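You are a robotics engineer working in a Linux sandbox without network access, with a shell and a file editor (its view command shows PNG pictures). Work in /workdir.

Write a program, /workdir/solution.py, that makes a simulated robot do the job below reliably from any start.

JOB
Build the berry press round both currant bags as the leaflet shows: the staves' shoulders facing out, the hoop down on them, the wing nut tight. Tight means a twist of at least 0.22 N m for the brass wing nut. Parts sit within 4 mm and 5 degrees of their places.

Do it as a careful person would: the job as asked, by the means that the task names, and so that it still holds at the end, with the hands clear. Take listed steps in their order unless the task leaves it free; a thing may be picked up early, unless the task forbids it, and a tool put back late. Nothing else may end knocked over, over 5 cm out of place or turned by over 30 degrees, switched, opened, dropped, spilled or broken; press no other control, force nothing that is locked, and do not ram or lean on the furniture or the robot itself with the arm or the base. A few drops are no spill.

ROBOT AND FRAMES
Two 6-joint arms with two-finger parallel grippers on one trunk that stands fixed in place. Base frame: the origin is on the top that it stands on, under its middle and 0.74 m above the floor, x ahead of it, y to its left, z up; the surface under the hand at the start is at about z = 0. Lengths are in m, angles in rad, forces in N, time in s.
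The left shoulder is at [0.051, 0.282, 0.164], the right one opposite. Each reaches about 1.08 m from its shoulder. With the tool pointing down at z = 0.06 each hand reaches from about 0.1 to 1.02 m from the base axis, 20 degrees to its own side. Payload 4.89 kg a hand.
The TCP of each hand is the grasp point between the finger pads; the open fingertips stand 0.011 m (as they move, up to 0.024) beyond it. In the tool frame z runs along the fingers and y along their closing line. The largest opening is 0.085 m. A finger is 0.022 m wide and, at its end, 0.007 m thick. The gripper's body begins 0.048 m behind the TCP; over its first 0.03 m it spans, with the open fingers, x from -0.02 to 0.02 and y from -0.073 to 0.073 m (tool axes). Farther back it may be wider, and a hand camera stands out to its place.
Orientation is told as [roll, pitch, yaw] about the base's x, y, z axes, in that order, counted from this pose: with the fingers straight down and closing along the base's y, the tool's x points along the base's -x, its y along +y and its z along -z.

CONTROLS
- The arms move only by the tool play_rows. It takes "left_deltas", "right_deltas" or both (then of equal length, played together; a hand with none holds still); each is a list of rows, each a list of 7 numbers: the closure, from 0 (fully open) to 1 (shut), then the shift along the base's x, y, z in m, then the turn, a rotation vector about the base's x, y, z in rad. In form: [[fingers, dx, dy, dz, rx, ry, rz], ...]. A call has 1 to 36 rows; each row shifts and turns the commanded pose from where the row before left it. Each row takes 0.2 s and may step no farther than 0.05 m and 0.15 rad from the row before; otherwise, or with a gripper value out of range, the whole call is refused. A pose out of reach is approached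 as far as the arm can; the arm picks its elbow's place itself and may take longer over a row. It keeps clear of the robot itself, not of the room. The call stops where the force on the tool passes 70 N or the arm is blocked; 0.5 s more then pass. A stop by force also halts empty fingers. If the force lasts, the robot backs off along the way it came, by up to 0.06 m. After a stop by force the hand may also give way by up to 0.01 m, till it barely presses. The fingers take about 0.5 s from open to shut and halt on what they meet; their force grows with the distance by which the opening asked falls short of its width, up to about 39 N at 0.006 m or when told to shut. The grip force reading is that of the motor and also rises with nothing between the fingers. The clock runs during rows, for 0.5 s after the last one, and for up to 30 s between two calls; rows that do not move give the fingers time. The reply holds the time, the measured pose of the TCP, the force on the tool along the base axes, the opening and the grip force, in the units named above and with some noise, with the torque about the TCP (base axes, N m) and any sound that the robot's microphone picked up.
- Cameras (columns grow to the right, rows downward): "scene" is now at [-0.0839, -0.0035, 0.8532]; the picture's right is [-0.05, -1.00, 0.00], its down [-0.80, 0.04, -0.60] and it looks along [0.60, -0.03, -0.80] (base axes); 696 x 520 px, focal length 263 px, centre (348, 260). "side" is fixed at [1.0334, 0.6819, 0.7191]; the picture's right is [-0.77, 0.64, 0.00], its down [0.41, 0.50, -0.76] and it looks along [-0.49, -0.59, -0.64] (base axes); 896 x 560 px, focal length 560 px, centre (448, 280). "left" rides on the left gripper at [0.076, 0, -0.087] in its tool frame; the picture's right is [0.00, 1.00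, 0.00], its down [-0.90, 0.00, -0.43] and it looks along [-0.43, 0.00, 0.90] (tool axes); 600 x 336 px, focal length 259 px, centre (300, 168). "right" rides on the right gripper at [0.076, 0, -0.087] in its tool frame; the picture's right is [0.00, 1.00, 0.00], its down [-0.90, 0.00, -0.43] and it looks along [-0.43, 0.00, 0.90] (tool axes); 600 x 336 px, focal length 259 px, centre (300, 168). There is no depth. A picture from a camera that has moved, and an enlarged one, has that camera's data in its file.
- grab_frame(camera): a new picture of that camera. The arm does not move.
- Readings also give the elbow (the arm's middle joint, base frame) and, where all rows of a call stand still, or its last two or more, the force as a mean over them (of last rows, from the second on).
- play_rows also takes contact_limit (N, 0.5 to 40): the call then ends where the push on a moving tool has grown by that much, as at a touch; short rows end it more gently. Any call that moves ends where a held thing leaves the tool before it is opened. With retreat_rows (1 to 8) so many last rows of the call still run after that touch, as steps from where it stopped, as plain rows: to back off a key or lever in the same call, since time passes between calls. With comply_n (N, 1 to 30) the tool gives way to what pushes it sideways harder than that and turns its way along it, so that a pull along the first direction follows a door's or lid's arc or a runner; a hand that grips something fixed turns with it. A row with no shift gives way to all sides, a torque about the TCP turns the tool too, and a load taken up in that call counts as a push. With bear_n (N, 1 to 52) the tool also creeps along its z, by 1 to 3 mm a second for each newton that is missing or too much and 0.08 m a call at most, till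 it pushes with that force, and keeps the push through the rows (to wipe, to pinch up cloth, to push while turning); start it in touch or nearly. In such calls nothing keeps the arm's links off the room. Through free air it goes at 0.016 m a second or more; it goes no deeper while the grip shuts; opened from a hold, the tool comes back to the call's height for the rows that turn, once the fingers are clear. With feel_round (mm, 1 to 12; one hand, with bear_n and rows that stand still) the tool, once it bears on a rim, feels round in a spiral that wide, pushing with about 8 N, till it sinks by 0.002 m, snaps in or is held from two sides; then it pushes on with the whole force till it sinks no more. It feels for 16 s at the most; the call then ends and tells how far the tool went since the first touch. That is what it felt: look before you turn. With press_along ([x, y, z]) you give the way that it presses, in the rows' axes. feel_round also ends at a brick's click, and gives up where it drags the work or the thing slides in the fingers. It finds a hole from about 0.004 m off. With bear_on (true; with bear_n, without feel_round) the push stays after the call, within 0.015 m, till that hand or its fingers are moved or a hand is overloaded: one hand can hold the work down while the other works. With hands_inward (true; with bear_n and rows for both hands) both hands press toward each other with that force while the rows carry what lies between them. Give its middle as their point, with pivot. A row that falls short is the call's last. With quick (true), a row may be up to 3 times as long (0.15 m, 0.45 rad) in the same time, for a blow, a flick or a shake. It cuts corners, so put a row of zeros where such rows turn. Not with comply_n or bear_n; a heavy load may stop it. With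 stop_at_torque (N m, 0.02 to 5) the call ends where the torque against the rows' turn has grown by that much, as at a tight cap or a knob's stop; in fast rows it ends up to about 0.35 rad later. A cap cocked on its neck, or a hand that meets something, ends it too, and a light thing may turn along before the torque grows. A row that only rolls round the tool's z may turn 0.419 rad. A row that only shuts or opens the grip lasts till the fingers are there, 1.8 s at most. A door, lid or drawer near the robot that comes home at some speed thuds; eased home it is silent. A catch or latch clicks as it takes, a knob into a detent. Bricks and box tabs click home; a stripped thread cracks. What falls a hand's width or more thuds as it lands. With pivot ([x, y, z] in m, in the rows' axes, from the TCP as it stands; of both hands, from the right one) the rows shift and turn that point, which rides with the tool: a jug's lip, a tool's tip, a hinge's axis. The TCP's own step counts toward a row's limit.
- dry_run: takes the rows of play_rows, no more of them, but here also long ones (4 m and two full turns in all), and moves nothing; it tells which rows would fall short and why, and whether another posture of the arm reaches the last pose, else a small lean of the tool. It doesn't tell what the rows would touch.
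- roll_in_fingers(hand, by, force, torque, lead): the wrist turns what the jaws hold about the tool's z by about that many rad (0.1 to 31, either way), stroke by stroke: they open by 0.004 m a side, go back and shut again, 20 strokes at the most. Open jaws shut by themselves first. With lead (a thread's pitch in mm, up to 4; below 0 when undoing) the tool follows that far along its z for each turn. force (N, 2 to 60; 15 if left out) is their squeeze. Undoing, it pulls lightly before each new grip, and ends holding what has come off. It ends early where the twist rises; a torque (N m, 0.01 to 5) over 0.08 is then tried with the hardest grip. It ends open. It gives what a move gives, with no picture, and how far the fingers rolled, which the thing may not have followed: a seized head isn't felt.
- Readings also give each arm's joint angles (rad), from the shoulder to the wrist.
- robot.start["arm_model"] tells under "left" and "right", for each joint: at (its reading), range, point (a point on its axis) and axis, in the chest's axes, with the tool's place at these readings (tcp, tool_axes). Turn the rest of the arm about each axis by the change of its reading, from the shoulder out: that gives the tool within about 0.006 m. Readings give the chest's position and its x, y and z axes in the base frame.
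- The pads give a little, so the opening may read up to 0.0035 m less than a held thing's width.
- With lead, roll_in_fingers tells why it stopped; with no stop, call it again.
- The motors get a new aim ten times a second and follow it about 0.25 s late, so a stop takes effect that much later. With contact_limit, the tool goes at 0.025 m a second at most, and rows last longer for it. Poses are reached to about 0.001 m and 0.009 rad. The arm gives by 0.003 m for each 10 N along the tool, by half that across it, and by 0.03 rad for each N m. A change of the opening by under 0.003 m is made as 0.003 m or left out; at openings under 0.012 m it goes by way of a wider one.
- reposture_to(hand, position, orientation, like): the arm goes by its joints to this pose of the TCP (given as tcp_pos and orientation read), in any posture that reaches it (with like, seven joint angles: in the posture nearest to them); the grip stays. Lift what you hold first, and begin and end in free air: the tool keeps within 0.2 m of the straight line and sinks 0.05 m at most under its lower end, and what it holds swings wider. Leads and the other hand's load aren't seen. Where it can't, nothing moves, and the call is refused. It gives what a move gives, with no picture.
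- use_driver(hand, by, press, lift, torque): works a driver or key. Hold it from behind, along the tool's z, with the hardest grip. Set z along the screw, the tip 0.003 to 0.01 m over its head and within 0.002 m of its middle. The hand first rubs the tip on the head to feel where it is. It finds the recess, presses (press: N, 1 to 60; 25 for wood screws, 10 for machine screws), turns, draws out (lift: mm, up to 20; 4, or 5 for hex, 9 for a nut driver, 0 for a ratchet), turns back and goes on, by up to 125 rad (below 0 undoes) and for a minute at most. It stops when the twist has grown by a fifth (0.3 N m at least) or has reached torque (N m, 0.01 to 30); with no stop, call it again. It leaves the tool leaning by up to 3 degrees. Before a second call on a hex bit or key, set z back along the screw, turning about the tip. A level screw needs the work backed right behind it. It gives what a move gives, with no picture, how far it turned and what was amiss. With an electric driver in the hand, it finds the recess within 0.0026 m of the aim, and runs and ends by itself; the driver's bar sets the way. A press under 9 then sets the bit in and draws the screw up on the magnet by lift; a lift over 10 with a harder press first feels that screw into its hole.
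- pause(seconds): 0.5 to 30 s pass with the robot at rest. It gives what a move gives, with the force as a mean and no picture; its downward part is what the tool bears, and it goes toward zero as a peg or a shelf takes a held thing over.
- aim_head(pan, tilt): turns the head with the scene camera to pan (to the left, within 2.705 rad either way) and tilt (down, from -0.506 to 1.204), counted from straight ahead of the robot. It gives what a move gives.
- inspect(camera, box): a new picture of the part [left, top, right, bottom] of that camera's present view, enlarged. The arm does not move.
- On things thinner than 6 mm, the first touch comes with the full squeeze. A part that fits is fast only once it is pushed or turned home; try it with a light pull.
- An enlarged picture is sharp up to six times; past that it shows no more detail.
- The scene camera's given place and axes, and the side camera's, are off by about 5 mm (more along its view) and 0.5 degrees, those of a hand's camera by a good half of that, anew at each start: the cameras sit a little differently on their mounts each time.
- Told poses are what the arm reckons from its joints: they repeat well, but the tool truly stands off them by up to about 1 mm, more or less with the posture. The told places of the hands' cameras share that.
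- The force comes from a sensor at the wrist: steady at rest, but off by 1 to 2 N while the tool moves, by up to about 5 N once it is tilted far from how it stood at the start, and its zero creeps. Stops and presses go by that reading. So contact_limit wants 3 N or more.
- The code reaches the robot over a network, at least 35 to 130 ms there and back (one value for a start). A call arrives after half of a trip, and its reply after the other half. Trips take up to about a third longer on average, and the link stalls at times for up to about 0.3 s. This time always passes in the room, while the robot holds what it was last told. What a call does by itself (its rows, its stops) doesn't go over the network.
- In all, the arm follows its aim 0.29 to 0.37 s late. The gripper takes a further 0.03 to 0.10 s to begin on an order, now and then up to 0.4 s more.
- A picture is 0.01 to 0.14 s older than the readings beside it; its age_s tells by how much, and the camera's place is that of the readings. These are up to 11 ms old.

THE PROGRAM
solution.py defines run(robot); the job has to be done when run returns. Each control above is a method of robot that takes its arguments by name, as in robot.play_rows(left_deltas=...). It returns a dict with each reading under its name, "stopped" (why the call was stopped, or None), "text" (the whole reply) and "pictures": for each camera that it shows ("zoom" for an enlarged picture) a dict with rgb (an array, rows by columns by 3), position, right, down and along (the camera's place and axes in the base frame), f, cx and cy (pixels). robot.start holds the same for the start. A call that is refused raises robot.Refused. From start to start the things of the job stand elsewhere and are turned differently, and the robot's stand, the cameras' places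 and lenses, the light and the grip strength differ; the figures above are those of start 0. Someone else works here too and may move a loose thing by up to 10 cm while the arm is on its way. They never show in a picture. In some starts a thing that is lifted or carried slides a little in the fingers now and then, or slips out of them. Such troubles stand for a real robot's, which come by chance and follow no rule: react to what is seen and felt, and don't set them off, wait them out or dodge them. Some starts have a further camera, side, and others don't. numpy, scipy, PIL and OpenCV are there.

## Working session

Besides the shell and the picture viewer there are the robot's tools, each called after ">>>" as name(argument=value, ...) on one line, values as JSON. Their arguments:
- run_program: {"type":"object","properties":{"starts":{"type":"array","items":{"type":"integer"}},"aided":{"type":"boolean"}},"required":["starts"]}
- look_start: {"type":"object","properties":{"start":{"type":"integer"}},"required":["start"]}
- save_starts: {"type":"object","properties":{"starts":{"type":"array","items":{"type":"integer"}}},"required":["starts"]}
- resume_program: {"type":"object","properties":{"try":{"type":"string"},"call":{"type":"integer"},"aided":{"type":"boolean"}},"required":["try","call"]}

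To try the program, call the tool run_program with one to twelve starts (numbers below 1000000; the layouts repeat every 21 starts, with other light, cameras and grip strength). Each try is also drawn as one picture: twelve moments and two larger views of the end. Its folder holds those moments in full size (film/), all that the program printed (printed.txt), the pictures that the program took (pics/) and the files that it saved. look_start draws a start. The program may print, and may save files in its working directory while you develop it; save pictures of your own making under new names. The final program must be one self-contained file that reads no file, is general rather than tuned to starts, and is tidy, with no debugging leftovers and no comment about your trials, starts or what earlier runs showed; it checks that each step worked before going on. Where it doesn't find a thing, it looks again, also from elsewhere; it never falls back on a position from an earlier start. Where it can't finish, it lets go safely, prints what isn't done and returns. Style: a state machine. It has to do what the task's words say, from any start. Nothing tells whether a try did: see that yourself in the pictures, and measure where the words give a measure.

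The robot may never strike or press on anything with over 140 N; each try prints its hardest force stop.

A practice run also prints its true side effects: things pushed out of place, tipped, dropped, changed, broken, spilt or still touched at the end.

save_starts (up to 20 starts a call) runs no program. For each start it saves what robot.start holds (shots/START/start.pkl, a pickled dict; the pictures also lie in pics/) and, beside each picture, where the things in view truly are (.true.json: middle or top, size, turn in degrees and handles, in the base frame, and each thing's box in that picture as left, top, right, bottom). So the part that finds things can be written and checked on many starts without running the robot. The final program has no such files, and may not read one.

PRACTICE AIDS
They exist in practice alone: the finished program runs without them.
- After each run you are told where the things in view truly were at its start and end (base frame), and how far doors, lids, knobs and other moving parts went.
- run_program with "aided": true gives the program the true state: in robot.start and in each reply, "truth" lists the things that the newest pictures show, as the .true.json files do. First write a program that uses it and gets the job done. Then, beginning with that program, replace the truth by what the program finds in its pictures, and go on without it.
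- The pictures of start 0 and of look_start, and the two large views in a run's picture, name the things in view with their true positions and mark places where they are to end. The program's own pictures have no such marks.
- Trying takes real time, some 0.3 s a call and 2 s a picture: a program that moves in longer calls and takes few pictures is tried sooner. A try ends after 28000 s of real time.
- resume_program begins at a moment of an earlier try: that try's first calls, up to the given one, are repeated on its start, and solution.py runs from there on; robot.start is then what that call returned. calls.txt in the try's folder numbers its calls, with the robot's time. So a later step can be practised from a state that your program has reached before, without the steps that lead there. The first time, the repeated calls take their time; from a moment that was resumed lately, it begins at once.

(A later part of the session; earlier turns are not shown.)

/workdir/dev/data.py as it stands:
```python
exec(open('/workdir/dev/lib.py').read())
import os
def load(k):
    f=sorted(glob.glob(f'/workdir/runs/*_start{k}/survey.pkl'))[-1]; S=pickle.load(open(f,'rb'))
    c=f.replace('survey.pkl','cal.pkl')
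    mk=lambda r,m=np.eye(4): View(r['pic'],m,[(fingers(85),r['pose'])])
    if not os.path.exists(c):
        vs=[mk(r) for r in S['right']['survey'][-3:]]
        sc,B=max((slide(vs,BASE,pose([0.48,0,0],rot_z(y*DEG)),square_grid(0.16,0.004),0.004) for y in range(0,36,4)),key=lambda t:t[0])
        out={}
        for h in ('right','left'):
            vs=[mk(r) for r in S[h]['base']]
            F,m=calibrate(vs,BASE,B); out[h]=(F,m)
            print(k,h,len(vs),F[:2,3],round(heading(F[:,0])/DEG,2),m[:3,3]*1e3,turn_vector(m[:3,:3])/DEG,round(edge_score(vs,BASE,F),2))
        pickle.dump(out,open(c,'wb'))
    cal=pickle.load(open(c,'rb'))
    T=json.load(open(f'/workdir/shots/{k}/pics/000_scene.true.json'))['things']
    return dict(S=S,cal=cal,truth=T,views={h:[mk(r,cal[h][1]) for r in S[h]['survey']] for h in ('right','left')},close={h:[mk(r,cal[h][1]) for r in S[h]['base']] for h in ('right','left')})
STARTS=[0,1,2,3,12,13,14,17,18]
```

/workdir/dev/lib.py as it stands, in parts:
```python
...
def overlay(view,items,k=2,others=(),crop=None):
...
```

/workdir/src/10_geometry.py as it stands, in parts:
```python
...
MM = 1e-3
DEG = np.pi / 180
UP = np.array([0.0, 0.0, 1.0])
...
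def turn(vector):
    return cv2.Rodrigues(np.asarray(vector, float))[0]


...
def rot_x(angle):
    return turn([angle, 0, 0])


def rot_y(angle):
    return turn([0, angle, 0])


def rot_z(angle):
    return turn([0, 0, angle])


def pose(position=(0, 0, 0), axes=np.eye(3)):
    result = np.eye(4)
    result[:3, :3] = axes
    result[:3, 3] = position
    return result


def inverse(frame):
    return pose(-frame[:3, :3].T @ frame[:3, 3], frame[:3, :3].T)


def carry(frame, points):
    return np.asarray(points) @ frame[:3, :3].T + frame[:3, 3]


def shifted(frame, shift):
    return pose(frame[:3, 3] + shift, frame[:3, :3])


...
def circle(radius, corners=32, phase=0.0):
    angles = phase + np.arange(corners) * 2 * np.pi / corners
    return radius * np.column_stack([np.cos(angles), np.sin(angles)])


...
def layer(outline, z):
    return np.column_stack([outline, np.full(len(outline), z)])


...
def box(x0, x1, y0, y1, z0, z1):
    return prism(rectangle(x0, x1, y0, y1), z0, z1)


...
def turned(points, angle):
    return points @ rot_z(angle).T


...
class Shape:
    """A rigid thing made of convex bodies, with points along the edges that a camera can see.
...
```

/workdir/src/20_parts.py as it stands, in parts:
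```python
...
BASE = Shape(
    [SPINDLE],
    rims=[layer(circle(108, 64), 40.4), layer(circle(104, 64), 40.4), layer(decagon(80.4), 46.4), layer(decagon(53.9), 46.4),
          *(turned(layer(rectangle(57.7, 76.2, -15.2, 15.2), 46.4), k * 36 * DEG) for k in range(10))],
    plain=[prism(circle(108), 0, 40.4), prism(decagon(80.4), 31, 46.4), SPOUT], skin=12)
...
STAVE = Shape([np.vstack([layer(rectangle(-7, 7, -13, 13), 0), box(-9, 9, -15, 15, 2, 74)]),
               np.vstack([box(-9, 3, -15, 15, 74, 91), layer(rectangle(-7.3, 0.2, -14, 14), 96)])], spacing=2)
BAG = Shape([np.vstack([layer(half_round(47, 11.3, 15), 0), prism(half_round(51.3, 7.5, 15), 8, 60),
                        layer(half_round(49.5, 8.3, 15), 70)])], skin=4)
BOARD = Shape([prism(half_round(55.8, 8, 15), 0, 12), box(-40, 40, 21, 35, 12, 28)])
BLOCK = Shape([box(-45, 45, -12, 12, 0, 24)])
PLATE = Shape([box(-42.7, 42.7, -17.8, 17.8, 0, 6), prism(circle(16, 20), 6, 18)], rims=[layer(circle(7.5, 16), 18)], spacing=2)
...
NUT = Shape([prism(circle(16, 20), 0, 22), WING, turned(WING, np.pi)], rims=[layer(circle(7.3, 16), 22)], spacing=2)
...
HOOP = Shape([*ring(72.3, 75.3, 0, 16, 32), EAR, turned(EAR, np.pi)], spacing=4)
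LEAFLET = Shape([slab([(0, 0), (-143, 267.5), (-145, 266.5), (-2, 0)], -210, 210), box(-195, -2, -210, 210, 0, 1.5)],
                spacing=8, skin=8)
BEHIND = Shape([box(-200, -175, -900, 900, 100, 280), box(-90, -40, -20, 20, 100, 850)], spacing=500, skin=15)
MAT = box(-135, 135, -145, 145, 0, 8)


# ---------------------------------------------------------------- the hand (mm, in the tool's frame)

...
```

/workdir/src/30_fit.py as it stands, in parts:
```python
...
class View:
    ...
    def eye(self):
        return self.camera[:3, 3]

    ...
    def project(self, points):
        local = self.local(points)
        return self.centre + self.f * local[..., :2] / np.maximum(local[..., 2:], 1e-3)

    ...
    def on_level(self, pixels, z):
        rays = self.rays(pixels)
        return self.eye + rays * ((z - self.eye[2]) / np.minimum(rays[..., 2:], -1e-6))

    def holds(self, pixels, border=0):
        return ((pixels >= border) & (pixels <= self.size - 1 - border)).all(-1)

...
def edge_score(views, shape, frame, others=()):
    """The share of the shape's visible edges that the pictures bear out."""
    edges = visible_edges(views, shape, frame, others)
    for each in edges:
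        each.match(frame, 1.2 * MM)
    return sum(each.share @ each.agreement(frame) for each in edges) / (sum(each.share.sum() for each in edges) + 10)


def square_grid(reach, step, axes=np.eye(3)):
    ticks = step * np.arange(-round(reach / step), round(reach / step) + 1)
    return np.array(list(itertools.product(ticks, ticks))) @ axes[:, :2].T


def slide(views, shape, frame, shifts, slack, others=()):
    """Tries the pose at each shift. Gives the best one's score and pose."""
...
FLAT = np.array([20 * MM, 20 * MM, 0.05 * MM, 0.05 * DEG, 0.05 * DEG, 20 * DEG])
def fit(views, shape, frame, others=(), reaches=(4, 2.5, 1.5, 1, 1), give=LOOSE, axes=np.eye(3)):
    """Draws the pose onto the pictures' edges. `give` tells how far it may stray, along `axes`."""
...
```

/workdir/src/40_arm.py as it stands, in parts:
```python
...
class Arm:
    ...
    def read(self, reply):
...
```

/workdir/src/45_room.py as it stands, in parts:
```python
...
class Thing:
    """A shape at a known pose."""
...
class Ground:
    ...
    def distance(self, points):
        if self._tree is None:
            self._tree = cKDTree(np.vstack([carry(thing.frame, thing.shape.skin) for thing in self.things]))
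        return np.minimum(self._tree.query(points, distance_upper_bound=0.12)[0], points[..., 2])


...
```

View /workdir/pics/a.png

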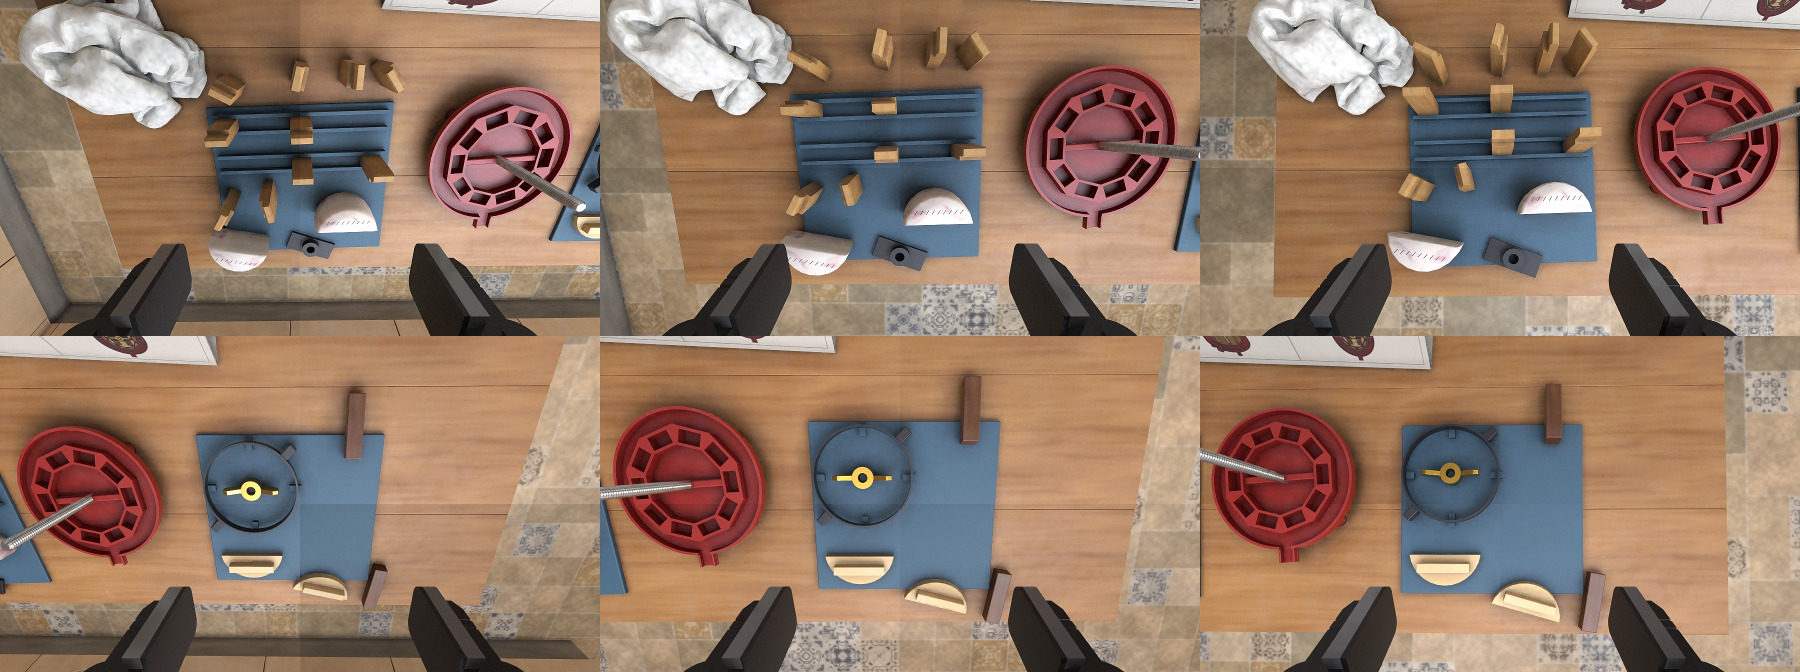

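```bash
cd /workdir; python3 - <<'E'
import re
s=open('src/20_parts.py').read()
s=s.replace('''MAT = box(-135, 135, -145, 145, 0, 8)
''','''MAT = box(-135, 135, -145, 145, 0, 8)
RACK = Shape([MAT, *(box(x - 2.8, x + 2.8, -135, 135, 8, 20) for x in (-123, -97.3, -57.7, -32.2))], spacing=6, skin=20)
TRAY = Shape([MAT, *(turned(box(60, 82, -5, 5, 8, 16), k * np.pi / 2) + [-52, -62, 0] for k in range(4))], spacing=6, skin=20)
''')
open('src/20_parts.py','w').write(s)
E
cat > src/50_find.py <<'E'


# ---------------------------------------------------------------- finding the parts

VOXEL = 4 * MM
FOUND = 0.5


def ramp(value, low, high):
    return np.clip((value - low) / (high - low), 0, 1)


def colours(view):
    """For each material, how much each pixel looks like it. The table's wood is the reference."""
    logs = cv2.GaussianBlur(np.log(view.rgb.astype(np.float32) + 5), (0, 0), 1.3)
    red, green, blue = logs.transpose(2, 0, 1)
    tones = np.stack([logs.mean(2), red - blue, 2 * green - red - blue])
    wood = (tones[1] > 0.3) & (tones[2] > -0.3)
    light, warm, green = tones - np.median(tones[:, wood], axis=1)[:, None, None]
    yellow = green - 0.2 * warm
    return {"oak": ramp(yellow, 0.025, 0.07) * ramp(warm, -0.3, -0.15) * ramp(green, 0.3, 0.2),
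            "beech": ramp(yellow, 0.04, 0.09) * ramp(warm, -0.55, -0.45) * ramp(green, 0.3, 0.2),
            "walnut": ramp(yellow, -0.03, -0.07) * ramp(green, -0.45, -0.3),
            "muslin": ramp(warm, -0.9, -0.75) * ramp(warm, -0.25, -0.35) * ramp(light, -0.5, -0.1),
            "iron": ramp(warm, -0.95, -0.8) * ramp(warm, -0.3, -0.45) * ramp(green, 0.03, -0.02) * ramp(light, 0.2, -0.1),
            "brass": ramp(green, 0.15, 0.3) * ramp(warm, -0.4, -0.2)}


def outline(view, items):
    """The pixels that the posed shapes cover."""
    mask = np.zeros(view.rgb.shape[:2], np.uint8)
    for shape, frame in items:
        for solid in shape.solids:
            corners = carry(frame, solid.corners)
            if view.local(corners)[:, 2].min() > 5 * MM:
                cv2.fillConvexPoly(mask, cv2.convexHull(np.round(view.project(corners)).astype(np.int32)), 1)
    return cv2.dilate(mask, np.ones((5, 5), np.uint8)) > 0


class Kind:
    """One kind of part. `rests` are the ways it can lie, the usual ones first; `twins` are turns that leave it the same."""

    def __init__(self, name, shape, colour, count, usual, unusual=(), twins=(), tilts=(), step=10):
        self.name, self.shape, self.colour, self.count = name, shape, colour, count
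        self.usual, self.rests, self.twins = list(usual), [*usual, *unusual], [np.eye(3), *twins]
        self.tilts, self.step = tilts, step
        draw = np.random.default_rng(0).uniform
        cloud = draw(shape.corners.min(0) - 10 * MM, shape.corners.max(0) + 10 * MM, (20000, 3))
        depth = shape.distance(cloud)
        self.inside, self.around = cloud[depth < -0.7 * MM][:90], cloud[(depth > 4 * MM) & (depth < 9 * MM)][:150]

    def attitudes(self, wide):
        leans = [turn(angle * DEG * axis) for angle in (self.tilts if not wide else (15, 30, 45))
                 for axis in layer(circle(1, 8 if wide else 4), 0)]
        return [rot_z(yaw * DEG) @ lean @ rest for rest in (self.rests if wide else self.usual)
                for lean in (np.eye(3), *leans) for yaw in range(0, 360, 15 if wide else self.step)]


HALF_TURN = rot_z(np.pi)
UPRIGHT = np.eye(3)
ON_SIDES = [rot_y(np.pi / 2), rot_y(-np.pi / 2), rot_x(np.pi / 2), rot_x(-np.pi / 2)]
KINDS = {kind.name: kind for kind in (
    Kind("bag", BAG, "muslin", 2, [UPRIGHT], [*ON_SIDES, rot_x(np.pi)], tilts=(11, 21)),
    Kind("stave", STAVE, "oak", 10, [UPRIGHT, *ON_SIDES]),
    Kind("hoop", HOOP, "iron", 1, [UPRIGHT], twins=[HALF_TURN], step=6),
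    Kind("board", BOARD, "beech", 2, [UPRIGHT], [rot_x(np.pi / 2), rot_x(np.pi)], tilts=(11, 21)),
    Kind("block", BLOCK, "walnut", 2, [UPRIGHT], [rot_y(np.pi / 2)], twins=[HALF_TURN], tilts=(11, 21)),
    Kind("plate", PLATE, "iron", 1, [UPRIGHT], [rot_x(np.pi / 2), rot_x(np.pi)], twins=[HALF_TURN], tilts=(11, 21)),
    Kind("nut", NUT, "brass", 1, [UPRIGHT], [rot_x(np.pi / 2), rot_x(np.pi)], twins=[HALF_TURN]))}


class Part(Thing):
    def __init__(self, kind, frame):
        super().__init__(kind.shape, frame)
        self.kind = kind


def items(things):
    return [(thing.shape, thing.frame) for thing in things]


def nearby(things, point, reach):
    return [thing for thing in things if np.linalg.norm(thing.middle - point) < thing.shape.radius + reach]


def polish(views, kind, frame, others):
    """Fits the pose and those that look nearly the same. Gives the best score and pose."""
    def fitted(guess):
        result = fit(views, kind.shape, guess, others)
        return edge_score(views, kind.shape, result, others), result

    best = fitted(frame)
    if kind.name == "stave":
        flips = [HALF_TURN, rot_x(np.pi), rot_y(np.pi)]
        middle = pose(kind.shape.middle)
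        best = max([best, *(fitted(best[1] @ middle @ pose(axes=flip) @ inverse(middle)) for flip in flips)], key=first)
    return best


def first(pair):
    return pair[0]


class Search:
    """Looks for parts in a box of space that several views show."""

    def __init__(self, views, low, high):
        self.views, self.low = views, np.array(low)
        self.size = np.ceil((np.array(high) - low) / VOXEL).astype(int)
        self.colours = [colours(view) for view in views]
        points = (self.low + VOXEL * np.indices(self.size).reshape(3, -1).T).astype(np.float32)
        self.pixels = []
        for view in views:
            pixels = np.round(view.project(points)).astype(np.int32)
            self.pixels.append(np.where(view.holds(pixels), pixels[:, 1] * view.size[0] + pixels[:, 0], -1))

    def evidence(self, colour, known):
        """For each voxel, the share of the views that show the colour there and can't explain it."""
        same = [thing for thing in known if thing.shape is LEAFLET or isinstance(thing, Part) and thing.kind.colour == colour]
        total, count = 0.0, 0.5
        for view, maps, pixels in zip(self.views, self.colours, self.pixels):
            weight = np.where(outline(view, items(thing for thing in known if isinstance(thing, Part))), maps[colour], 1)
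            weight[outline(view, view.hand + items(same))] = 0
            total = total + np.append(weight * maps[colour], np.float32(0))[pixels]
            count = count + np.append(weight, np.float32(0))[pixels]
        return ((total / count) ** 2).reshape(self.size)

    def guesses(self, kind, evidence, spot, wide):
        """The poses near a spot that fill the evidence best."""
        pad = int(2 * kind.shape.radius / VOXEL) + 8
        local = np.pad(evidence, pad)[spot[0]:spot[0] + 2 * pad + 1, spot[1]:spot[1] + 2 * pad + 1]
        strides = np.array([local.shape[1] * local.shape[2], local.shape[2], 1])
        local, reach = local.ravel(), 0.8 * kind.shape.radius
        shifts = np.round(square_grid(reach, VOXEL) / VOXEL).astype(int)
        shifts = shifts[np.linalg.norm(shifts, axis=1) * VOXEL <= reach]
        floors = (0, 8, 16) if not wide else (0, 8, 20, 32, 44)
        shifts = np.vstack([shifts + [0, 0, round(floor * MM / VOXEL)] for floor in floors])
        cells = (shifts + pad) @ strides
        ranked = []
        for axes in kind.attitudes(wide):
            lowest = (kind.shape.corners @ axes[2]).min()
            frame = pose(-axes @ kind.shape.middle * [1, 1, 0] - UP * lowest, axes)
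            inside, around = (carry(frame, points) for points in (kind.inside, kind.around))
            inside, around = (np.round((points - self.low * UP) / VOXEL).astype(int) @ strides
                              for points in (inside, around[around[:, 2] > 0]))
            rough = np.argsort(-local[cells[:, None] + inside[:12]].sum(1))[:150]
            worth = local[cells[rough, None] + inside].mean(1) - local[cells[rough, None] + around].mean(1)
            where = (self.low + VOXEL * np.array([*spot, 0])) * [1, 1, 0] + VOXEL * shifts[rough[worth.argmax()]]
            ranked.append((worth.max(), shifted(frame, where)))
        return sorted(ranked, key=first, reverse=True)

    def match(self, kind, guesses, known):
        """The guess that the pictures' edges bear out best, with its score."""
        others = items(nearby([thing for thing in known if isinstance(thing, Part)], guesses[0][1][:3, 3], 0.15))
        shifts = np.vstack([square_grid(6 * MM, 2 * MM) + [0, 0, z * MM] for z in (-8, -4, 0, 4)])
        slid = sorted((slide(self.views, kind.shape, frame, shifts, 1.2 * MM, others) for _, frame in guesses[:40]),
                      key=first, reverse=True)
        fits = [fit(self.views, kind.shape, frame, others, reaches=(3, 2, 1.5)) for _, frame in slid[:6]]
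        best = max(fits, key=lambda frame: edge_score(self.views, kind.shape, frame, others))
        return polish(self.views, kind, best, others)

    def find(self, kind, count, known, wide=False):
        """Up to `count` parts of a kind that aren't known yet."""
        found, tried = [], np.zeros(self.size[:2], bool)
        rows, columns = np.indices(tried.shape)
        for _ in range(count + 4):
            evidence = self.evidence(kind.colour, known + found)
            blobs = (ndimage.gaussian_filter(evidence, 1.2) - 0.8 * ndimage.gaussian_filter(evidence, (7, 7, 1))).max(2)
            spot = np.unravel_index(np.where(tried, 0, blobs).argmax(), blobs.shape)
            guesses = self.guesses(kind, evidence, spot, wide)
            score, frame = self.match(kind, guesses, known + found) if guesses[0][0] > 0.08 else (0, None)
            LOG.append((kind.name, round(float(blobs[spot]), 2), round(float(guesses[0][0]), 2), round(float(score), 2)))
            if score > FOUND and not overlaps(Part(kind, frame), known + found):
                found.append(Part(kind, frame))
                found[-1].score = score
                if len(found) == count:
                    break
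            else:
                tried |= np.hypot(rows - spot[0], columns - spot[1]) * VOXEL < 0.6 * kind.shape.radius
        return found


def overlaps(part, things):
    """Whether a part would sink into the table or into another thing."""
    points = carry(part.frame, part.kind.inside)
    sunk = points[:, 2] < 0
    for thing in nearby(things, part.middle, part.shape.radius):
        if isinstance(thing, Part):
            sunk |= thing.shape.distance(carry(inverse(thing.frame), points)) < 0
    return sunk.mean() > 0.15


LOG = []
E
cat > dev/findtest.py <<'E'
exec(open('/workdir/dev/data.py').read())
ks=[int(a) for a in sys.argv[1:]] or STARTS
for k in ks:
    D=load(k); known=[Thing(LEAFLET,D['S']['leaflet']),Thing(BASE,D['cal']['right'][0])]
    ims=[]
    for h,s,names in (('right',-1,('bag','stave','plate')),('left',1,('nut','hoop','board','block'))):
        vs=D['views'][h]
        if len(vs)<3: continue
        t=time.time()
        shape=RACK if s<0 else TRAY
        sc,F=max((slide(vs,shape,pose([0.51,0.31*s,0],rot_z(y*DEG)),square_grid(0.13,0.004),0.003) for y in range(-12,13,2)),key=first)
        F=fit(vs,shape,F,give=FLAT); known.append(Thing(shape,F))
        print(k,h,'mat',round(edge_score(vs,shape,F),2),F[:2,3],round(time.time()-t,1))
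        S=Search(vs,[0.22,min(s*0.66,-s*0.1),-0.008],[0.74,max(s*0.66,-s*0.1),0.12])
        for n in names:
            t=time.time(); LOG.clear()
            f=S.find(KINDS[n],KINDS[n].count,known)
            if len(f)<KINDS[n].count: f+=S.find(KINDS[n],KINDS[n].count-len(f),known+f,True)
            known+=f
            errs=[]
            for p in f:
                tr=[x for x in D['truth'] if n in x['name']]
                if tr:
                    d=min((p.middle-x['centre'] for x in tr),key=np.linalg.norm); errs.append(round(np.linalg.norm(d)*1e3,1))
            print('  ',n,len(f),round(time.time()-t,1),[l[1:] for l in LOG],'err',[float(e) for e in errs])
        ims.append(overlay(vs[2],[(t.shape,t.frame) for t in known if t.shape is not LEAFLET],k=1))
    pickle.dump([(getattr(t,'kind',None) and t.kind.name,t.frame) for t in known],open(f'/workdir/dev/found{k}.pkl','wb'))
    cv2.imwrite(f'/workdir/pics/find{k}.png',np.vstack(ims)[...,::-1])
E
python3 dev/findtest.py 0 12
```

```text
0 right mat 0.67 [ 0.5258 -0.3188] 2.4
   bag 2 2.0 [(0.61, 0.49, 0.65), (0.61, 0.45, 0.61)] err [3.5, 3.1]
   stave 10 8.8 [(0.52, 0.38, 0.8), (0.48, 0.35, 0.76), (0.48, 0.37, 0.69), (0.45, 0.29, 0.75), (0.41, 0.3, 0.81), (0.4, 0.27, 0.71), (0.38, 0.3, 0.76), (0.36, 0.2, 0.8), (0.35, 0.23, 0.72), (0.29, 0.13, 0.46), (0.26, 0.17, 0.74)] err [2.0, 1.2, 1.2, 1.3, 1.5, 1.2, 1.8, 1.7, 1.6, 1.4]
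   plate 1 0.8 [(0.62, 0.44, 0.78)] err []
0 left mat 0.65 [0.5125 0.3068] 2.1
   nut 1 0.9 [(0.58, 0.61, 0.81)] err []
   hoop 1 1.3 [(0.65, 0.22, 0.85)] err []
   board 2 1.4 [(0.58, 0.47, 0.85), (0.56, 0.48, 0.82)] err [1.6, 1.5]
   block 2 1.1 [(0.65, 0.67, 0.7), (0.59, 0.54, 0.73)] err [298.0, 2.0]
12 right mat 0.7 [ 0.5123 -0.3047] 2.0
   bag 2 1.4 [(0.6, 0.5, 0.64), (0.59, 0.53, 0.66)] err [1.6, 2.0]
   stave 10 8.5 [(0.64, 0.47, 0.75), (0.43, 0.34, 0.83), (0.42, 0.33, 0.72), (0.37, 0.3, 0.64), (0.36, 0.25, 0.67), (0.33, 0.25, 0.33), (0.32, 0.24, 0.73), (0.31, 0.17, 0.75), (0.31, 0.17, 0.78), (0.3, 0.25, 0.33), (0.22, 0.13, 0.82), (0.18, 0.01, 0.0), (0.14, 0.04, 0.0), (0.12, 0.04, 0.0), (0.33, 0.24, 0.73)] err [1.2, 1.3, 1.6, 1.7, 1.7, 1.5, 1.4, 1.9, 2.1, 1.2]
   plate 1 0.8 [(0.63, 0.45, 0.81)] err []
12 left mat 0.62 [0.514 0.306] 2.2
   nut 1 1.0 [(0.56, 0.57, 0.78)] err []
   hoop 1 1.7 [(0.65, 0.19, 0.71)] err []
   board 2 2.6 [(0.61, 0.39, 0.22), (0.6, 0.52, 0.84), (0.58, 0.52, 0.83)] err [2.6, 2.2]
   block 2 1.4 [(0.66, 0.7, 0.7), (0.65, 0.68, 0.63)] err [122.2, 1.7]
```

View /workdir/pics/find12.png

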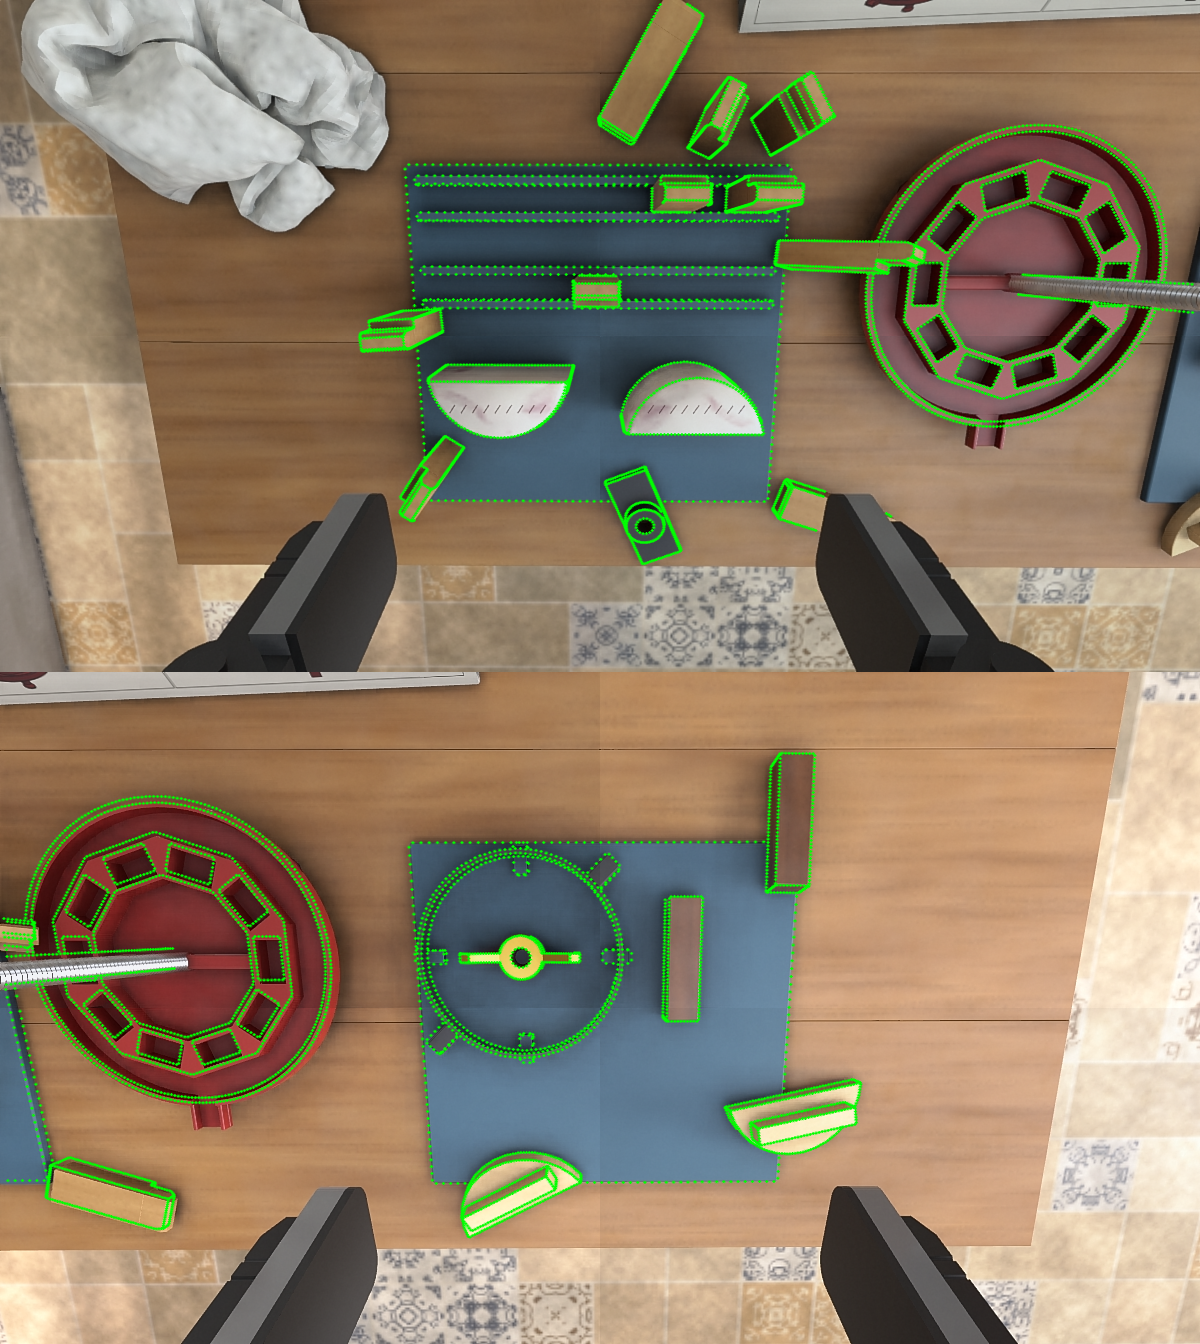

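```bash
cd /workdir; python3 dev/findtest.py 1 2 3 13 14 17 18
```

```text
1 left mat 0.58 [0.5113 0.2657] 2.3
   nut 1 1.0 [(0.56, 0.59, 0.63)] err []
   hoop 1 1.6 [(0.65, 0.25, 0.8)] err []
   board 2 1.7 [(0.6, 0.44, 0.79), (0.57, 0.42, 0.82)] err [2.0, 1.2]
   block 2 1.3 [(0.65, 0.68, 0.67), (0.64, 0.62, 0.7)] err [1.7, 203.5]
2 right mat 0.68 [ 0.5139 -0.2511] 2.3
   bag 2 3.3 [(0.6, 0.47, 0.67), (0.59, 0.32, 0.43), (0.58, 0.32, 0.43), (0.58, 0.48, 0.64)] err [1.8, 1.5]
   stave 9 16.0 [(0.64, 0.48, 0.63), (0.57, 0.46, 0.67), (0.4, 0.27, 0.74), (0.36, 0.19, 0.67), (0.32, 0.15, 0.68), (0.31, 0.21, 0.65), (0.22, 0.12, 0.69), (0.22, 0.09, 0.4), (0.21, 0.1, 0.62), (0.27, 0.1, 0.67), (0.2, 0.02, 0.0), (0.17, 0.06, 0.0), (0.17, 0.11, 0.27), (0.16, 0.09, 0.27), (0.22, 0.09, 0.37), (0.2, 0.04, 0.0), (0.17, 0.09, 0.17), (0.17, 0.13, 0.14), (0.16, 0.12, 0.17)] err [1.5, 1.0, 9.2, 0.7, 1.2, 1.6, 0.8, 1.5, 0.9]
   plate 1 0.7 [(0.61, 0.47, 0.75)] err []
2 left mat 0.6 [0.525  0.3482] 1.7
   nut 1 0.8 [(0.58, 0.56, 0.55)] err []
   hoop 1 1.1 [(0.65, 0.39, 0.71)] err []
   board 2 1.2 [(0.59, 0.51, 0.75), (0.56, 0.42, 0.75)] err [3.0, 3.9]
   block 2 0.9 [(0.65, 0.65, 0.63), (0.61, 0.6, 0.66)] err [86.4, 4.2]
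3 right mat 0.7 [ 0.5117 -0.2052] 1.7
   bag 2 1.6 [(0.58, 0.47, 0.63), (0.58, 0.44, 0.65)] err [3.0, 2.4]
   stave 5 17.8 [(0.49, 0.28, 0.74), (0.43, 0.25, 0.8), (0.25, 0.1, 0.28), (0.25, 0.1, 0.28), (0.22, 0.12, 0.83), (0.22, 0.09, 0.25), (0.18, 0.11, 0.76), (0.17, 0.07, 0.0), (0.14, 0.07, 0.0), (0.14, 0.09, 0.76), (0.13, 0.06, 0.0), (0.13, 0.07, 0.0), (0.13, 0.08, 0.0), (0.13, 0.08, 0.0), (0.25, 0.18, 0.42), (0.25, 0.21, 0.28), (0.22, 0.21, 0.44), (0.17, 0.09, 0.5), (0.14, 0.08, 0.0), (0.13, 0.08, 0.0), (0.13, 0.08, 0.0), (0.13, 0.08, 0.43), (0.13, 0.09, 0.5)] err [1.2, 1.7, 1.1, 1.0, 1.1]
   plate 1 0.8 [(0.53, 0.34, 0.77)] err []
3 left mat 0.68 [0.5107 0.4047] 2.0
   nut 1 1.0 [(0.53, 0.53, 0.83)] err []
   hoop 1 1.5 [(0.64, 0.2, 0.87)] err []
   board 2 1.7 [(0.57, 0.47, 0.85), (0.57, 0.5, 0.85)] err [1.0, 1.4]
   block 2 1.3 [(0.65, 0.68, 0.79), (0.63, 0.53, 0.74)] err [103.0, 1.3]
13 right mat 0.71 [ 0.5121 -0.2047] 2.3
   bag 2 2.0 [(0.6, 0.48, 0.6), (0.57, 0.45, 0.66)] err [1.8, 2.0]
   stave 5 19.9 [(0.46, 0.21, 0.36), (0.35, 0.24, 0.77), (0.43, 0.22, 0.76), (0.34, 0.12, 0.25), (0.31, 0.11, 0.22), (0.29, 0.12, 0.79), (0.28, 0.12, 0.21), (0.26, 0.1, 0.4), (0.25, 0.16, 0.42), (0.24, 0.15, 0.38), (0.23, 0.2, 0.84), (0.23, 0.12, 0.47), (0.22, 0.06, 0.0), (0.21, 0.09, 0.77), (0.34, 0.19, 0.39), (0.31, 0.22, 0.4), (0.28, 0.22, 0.4), (0.26, 0.16, 0.39), (0.25, 0.18, 0.43), (0.24, 0.17, 0.29), (0.23, 0.16, 0.39), (0.22, 0.19, 0.24), (0.21, 0.15, 0.39)] err [0.7, 0.6, 0.6, 0.6, 0.8]
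   plate 1 0.6 [(0.6, 0.38, 0.82)] err []
13 left mat 0.65 [0.5014 0.4116] 1.9
   nut 1 0.8 [(0.59, 0.62, 0.72)] err []
   hoop 1 1.4 [(0.64, 0.28, 0.8)] err []
   board 2 3.0 [(0.62, 0.3, 0.29), (0.58, 0.49, 0.8), (0.58, 0.34, 0.26), (0.55, 0.53, 0.8)] err [0.2, 0.9]
   block 2 1.1 [(0.62, 0.52, 0.63), (0.6, 0.51, 0.71)] err [0.3, 324.4]
14 right mat 0.68 [ 0.5117 -0.3049] 2.1
   bag 1 11.3 [(0.61, 0.53, 0.65), (0.6, 0.45, 0.44), (0.58, 0.45, 0.44), (0.5, 0.28, 0.26), (0.47, 0.35, 0.29), (0.47, 0.32, 0.28), (0.6, 0.52, 0.44), (0.58, 0.52, 0.44), (0.5, 0.37, 0.22), (0.47, 0.37, 0.26), (0.47, 0.37, 0.26)] err [2.1]
   stave 10 8.3 [(0.63, 0.48, 0.72), (0.57, 0.46, 0.8), (0.55, 0.43, 0.76), (0.54, 0.4, 0.77), (0.48, 0.31, 0.73), (0.43, 0.32, 0.71), (0.42, 0.34, 0.62), (0.38, 0.28, 0.66), (0.36, 0.23, 0.67), (0.36, 0.18, 0.38), (0.35, 0.2, 0.66)] err [1.7, 1.3, 1.3, 1.0, 1.4, 1.1, 0.6, 0.8, 0.9, 1.1]
   plate 1 0.7 [(0.63, 0.51, 0.83)] err []
14 left mat 0.59 [0.5142 0.3095] 2.2
   nut 1 1.1 [(0.57, 0.58, 0.68)] err []
   hoop 1 1.3 [(0.63, 0.21, 0.81)] err []
   board 2 1.5 [(0.6, 0.58, 0.85), (0.59, 0.54, 0.81)] err [1.9, 0.8]
   block 2 1.5 [(0.65, 0.65, 0.72), (0.65, 0.64, 0.79)] err [1.3, 152.9]
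17 right mat 0.32 [ 0.5092 -0.2047] 2.7
   bag 2 2.2 [(0.61, 0.43, 0.65), (0.58, 0.51, 0.6)] err [2.7, 4.0]
   stave 8 21.7 [(0.65, 0.51, 0.6), (0.45, 0.29, 0.63), (0.35, 0.19, 0.59), (0.34, 0.22, 0.66), (0.32, 0.13, 0.38), (0.31, 0.19, 0.6), (0.3, 0.16, 0.63), (0.23, 0.14, 0.59), (0.23, 0.08, 0.2), (0.23, 0.13, 0.38), (0.21, 0.14, 0.63), (0.21, 0.05, 0.0), (0.2, 0.06, 0.0), (0.2, 0.07, 0.0), (0.32, 0.19, 0.28), (0.23, 0.17, 0.26), (0.23, 0.19, 0.28), (0.21, 0.12, 0.27), (0.2, 0.12, 0.31), (0.2, 0.09, 0.31)] err [0.8, 1.6, 1.9, 2.6, 1.8, 1.6, 1.4, 1.6]
   plate 1 0.6 [(0.62, 0.51, 0.72)] err []
17 left mat 0.62 [0.5129 0.4061] 1.6
   nut 1 0.8 [(0.56, 0.58, 0.63)] err []
   hoop 1 1.3 [(0.64, 0.2, 0.73)] err []
   board 2 2.1 [(0.65, 0.3, 0.3), (0.58, 0.45, 0.66), (0.57, 0.49, 0.7)] err [1.7, 1.0]
   block 2 1.2 [(0.65, 0.68, 0.79), (0.64, 0.66, 0.67)] err [82.0, 1.9]
18 right mat 0.66 [ 0.5121 -0.3541] 2.0
   bag 1 11.7 [(0.61, 0.52, 0.6), (0.56, 0.24, 0.35), (0.55, 0.38, 0.38), (0.55, 0.24, 0.35), (0.52, 0.24, 0.35), (0.51, 0.38, 0.38), (0.56, 0.26, 0.38), (0.55, 0.43, 0.32), (0.55, 0.26, 0.38), (0.52, 0.25, 0.3), (0.51, 0.43, 0.32)] err [1.9]
   stave 10 7.8 [(0.62, 0.55, 0.78), (0.46, 0.33, 0.65), (0.45, 0.32, 0.7), (0.45, 0.24, 0.69), (0.42, 0.32, 0.76), (0.4, 0.28, 0.59), (0.4, 0.24, 0.65), (0.34, 0.16, 0.4), (0.31, 0.25, 0.6), (0.31, 0.21, 0.65), (0.23, 0.18, 0.67)] err [1.6, 1.7, 2.2, 1.1, 1.0, 1.7, 2.0, 1.7, 1.5, 1.6]
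   plate 1 0.7 [(0.6, 0.47, 0.77)] err []
18 left mat 0.6 [0.5312 0.2515] 1.9
   nut 1 0.9 [(0.46, 0.45, 0.72)] err []
   hoop 1 1.3 [(0.65, 0.2, 0.78)] err []
   board 2 1.5 [(0.58, 0.52, 0.74), (0.56, 0.54, 0.78)] err [1.7, 1.1]
   block 2 1.4 [(0.65, 0.67, 0.7), (0.64, 0.64, 0.76)] err [86.4, 0.5]
```

```bash
cd /workdir; cat > /tmp/a.py <<'E'
exec(open('/workdir/dev/data.py').read())
rows=[]
for k in (3,13,17):
    D=load(k); row=[]
    v=D['views']['right'][2]; row.append(cv2.resize(v.rgb,(600,336),interpolation=cv2.INTER_AREA))
    for v in (D['views']['right'][2],D['views']['right'][4]):
        c=colours(v)['oak']; row.append(cv2.resize(np.dstack([c*255]*3).astype(np.uint8),(600,336),interpolation=cv2.INTER_AREA))
    rows.append(np.hstack(row))
cv2.imwrite('/workdir/pics/a.png',np.vstack(rows)[...,::-1])
E
python3 /tmp/a.py
```

```text
(no output)
```

View /workdir/pics/a.png

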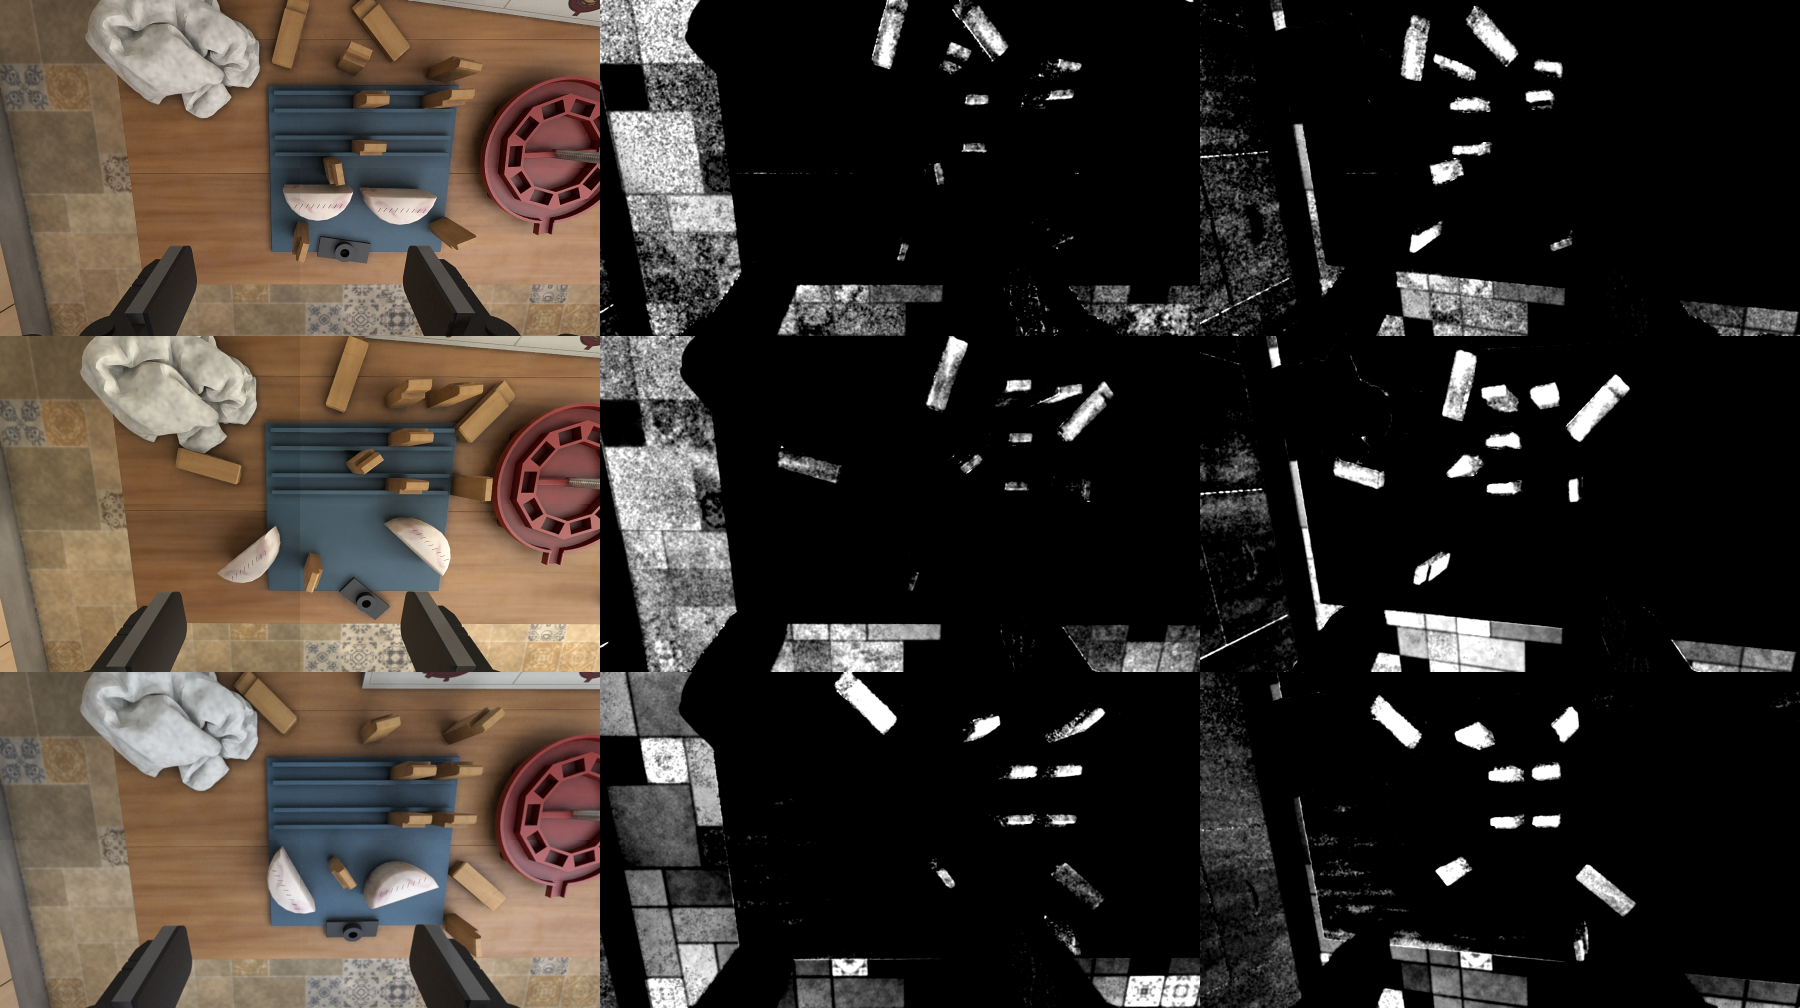

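```bash
cd /workdir; cat > /tmp/a.py <<'E'
exec(open('/workdir/dev/data.py').read())
def feats(view):
    logs = cv2.GaussianBlur(np.log(view.rgb.astype(np.float32) + 5), (0, 0), 1.3)
    red, green, blue = logs.transpose(2, 0, 1)
    tones = np.stack([logs.mean(2), red - blue, 2 * green - red - blue])
    H,W=red.shape
    P=view.on_level(np.indices((W,H)).transpose(2,1,0),0)
    wood = (tones[1] > 0.3) & (tones[2] > -0.3)&(P[...,0]<0.68)&(np.abs(P[...,1])<0.66)
    return tones - np.median(tones[:, wood], axis=1)[:, None, None]
rows=[]
for k in (3,13,17):
    D=load(k); row=[]
    for v in (D['views']['right'][2],D['views']['right'][1]):
        l,w,g=feats(v)
        y=g-0.2*w
        row.append(cv2.resize(np.dstack([np.clip(100+y*1100,0,255)]*3).astype(np.uint8),(600,336),interpolation=cv2.INTER_AREA))
    row.append(cv2.resize(np.dstack([np.clip(100+g*1100,0,255)]*3).astype(np.uint8),(600,336),interpolation=cv2.INTER_AREA))
    rows.append(np.hstack(row))
cv2.imwrite('/workdir/pics/a.png',np.vstack(rows)[...,::-1])
E
python3 /tmp/a.py
```

```text
(no output)
```

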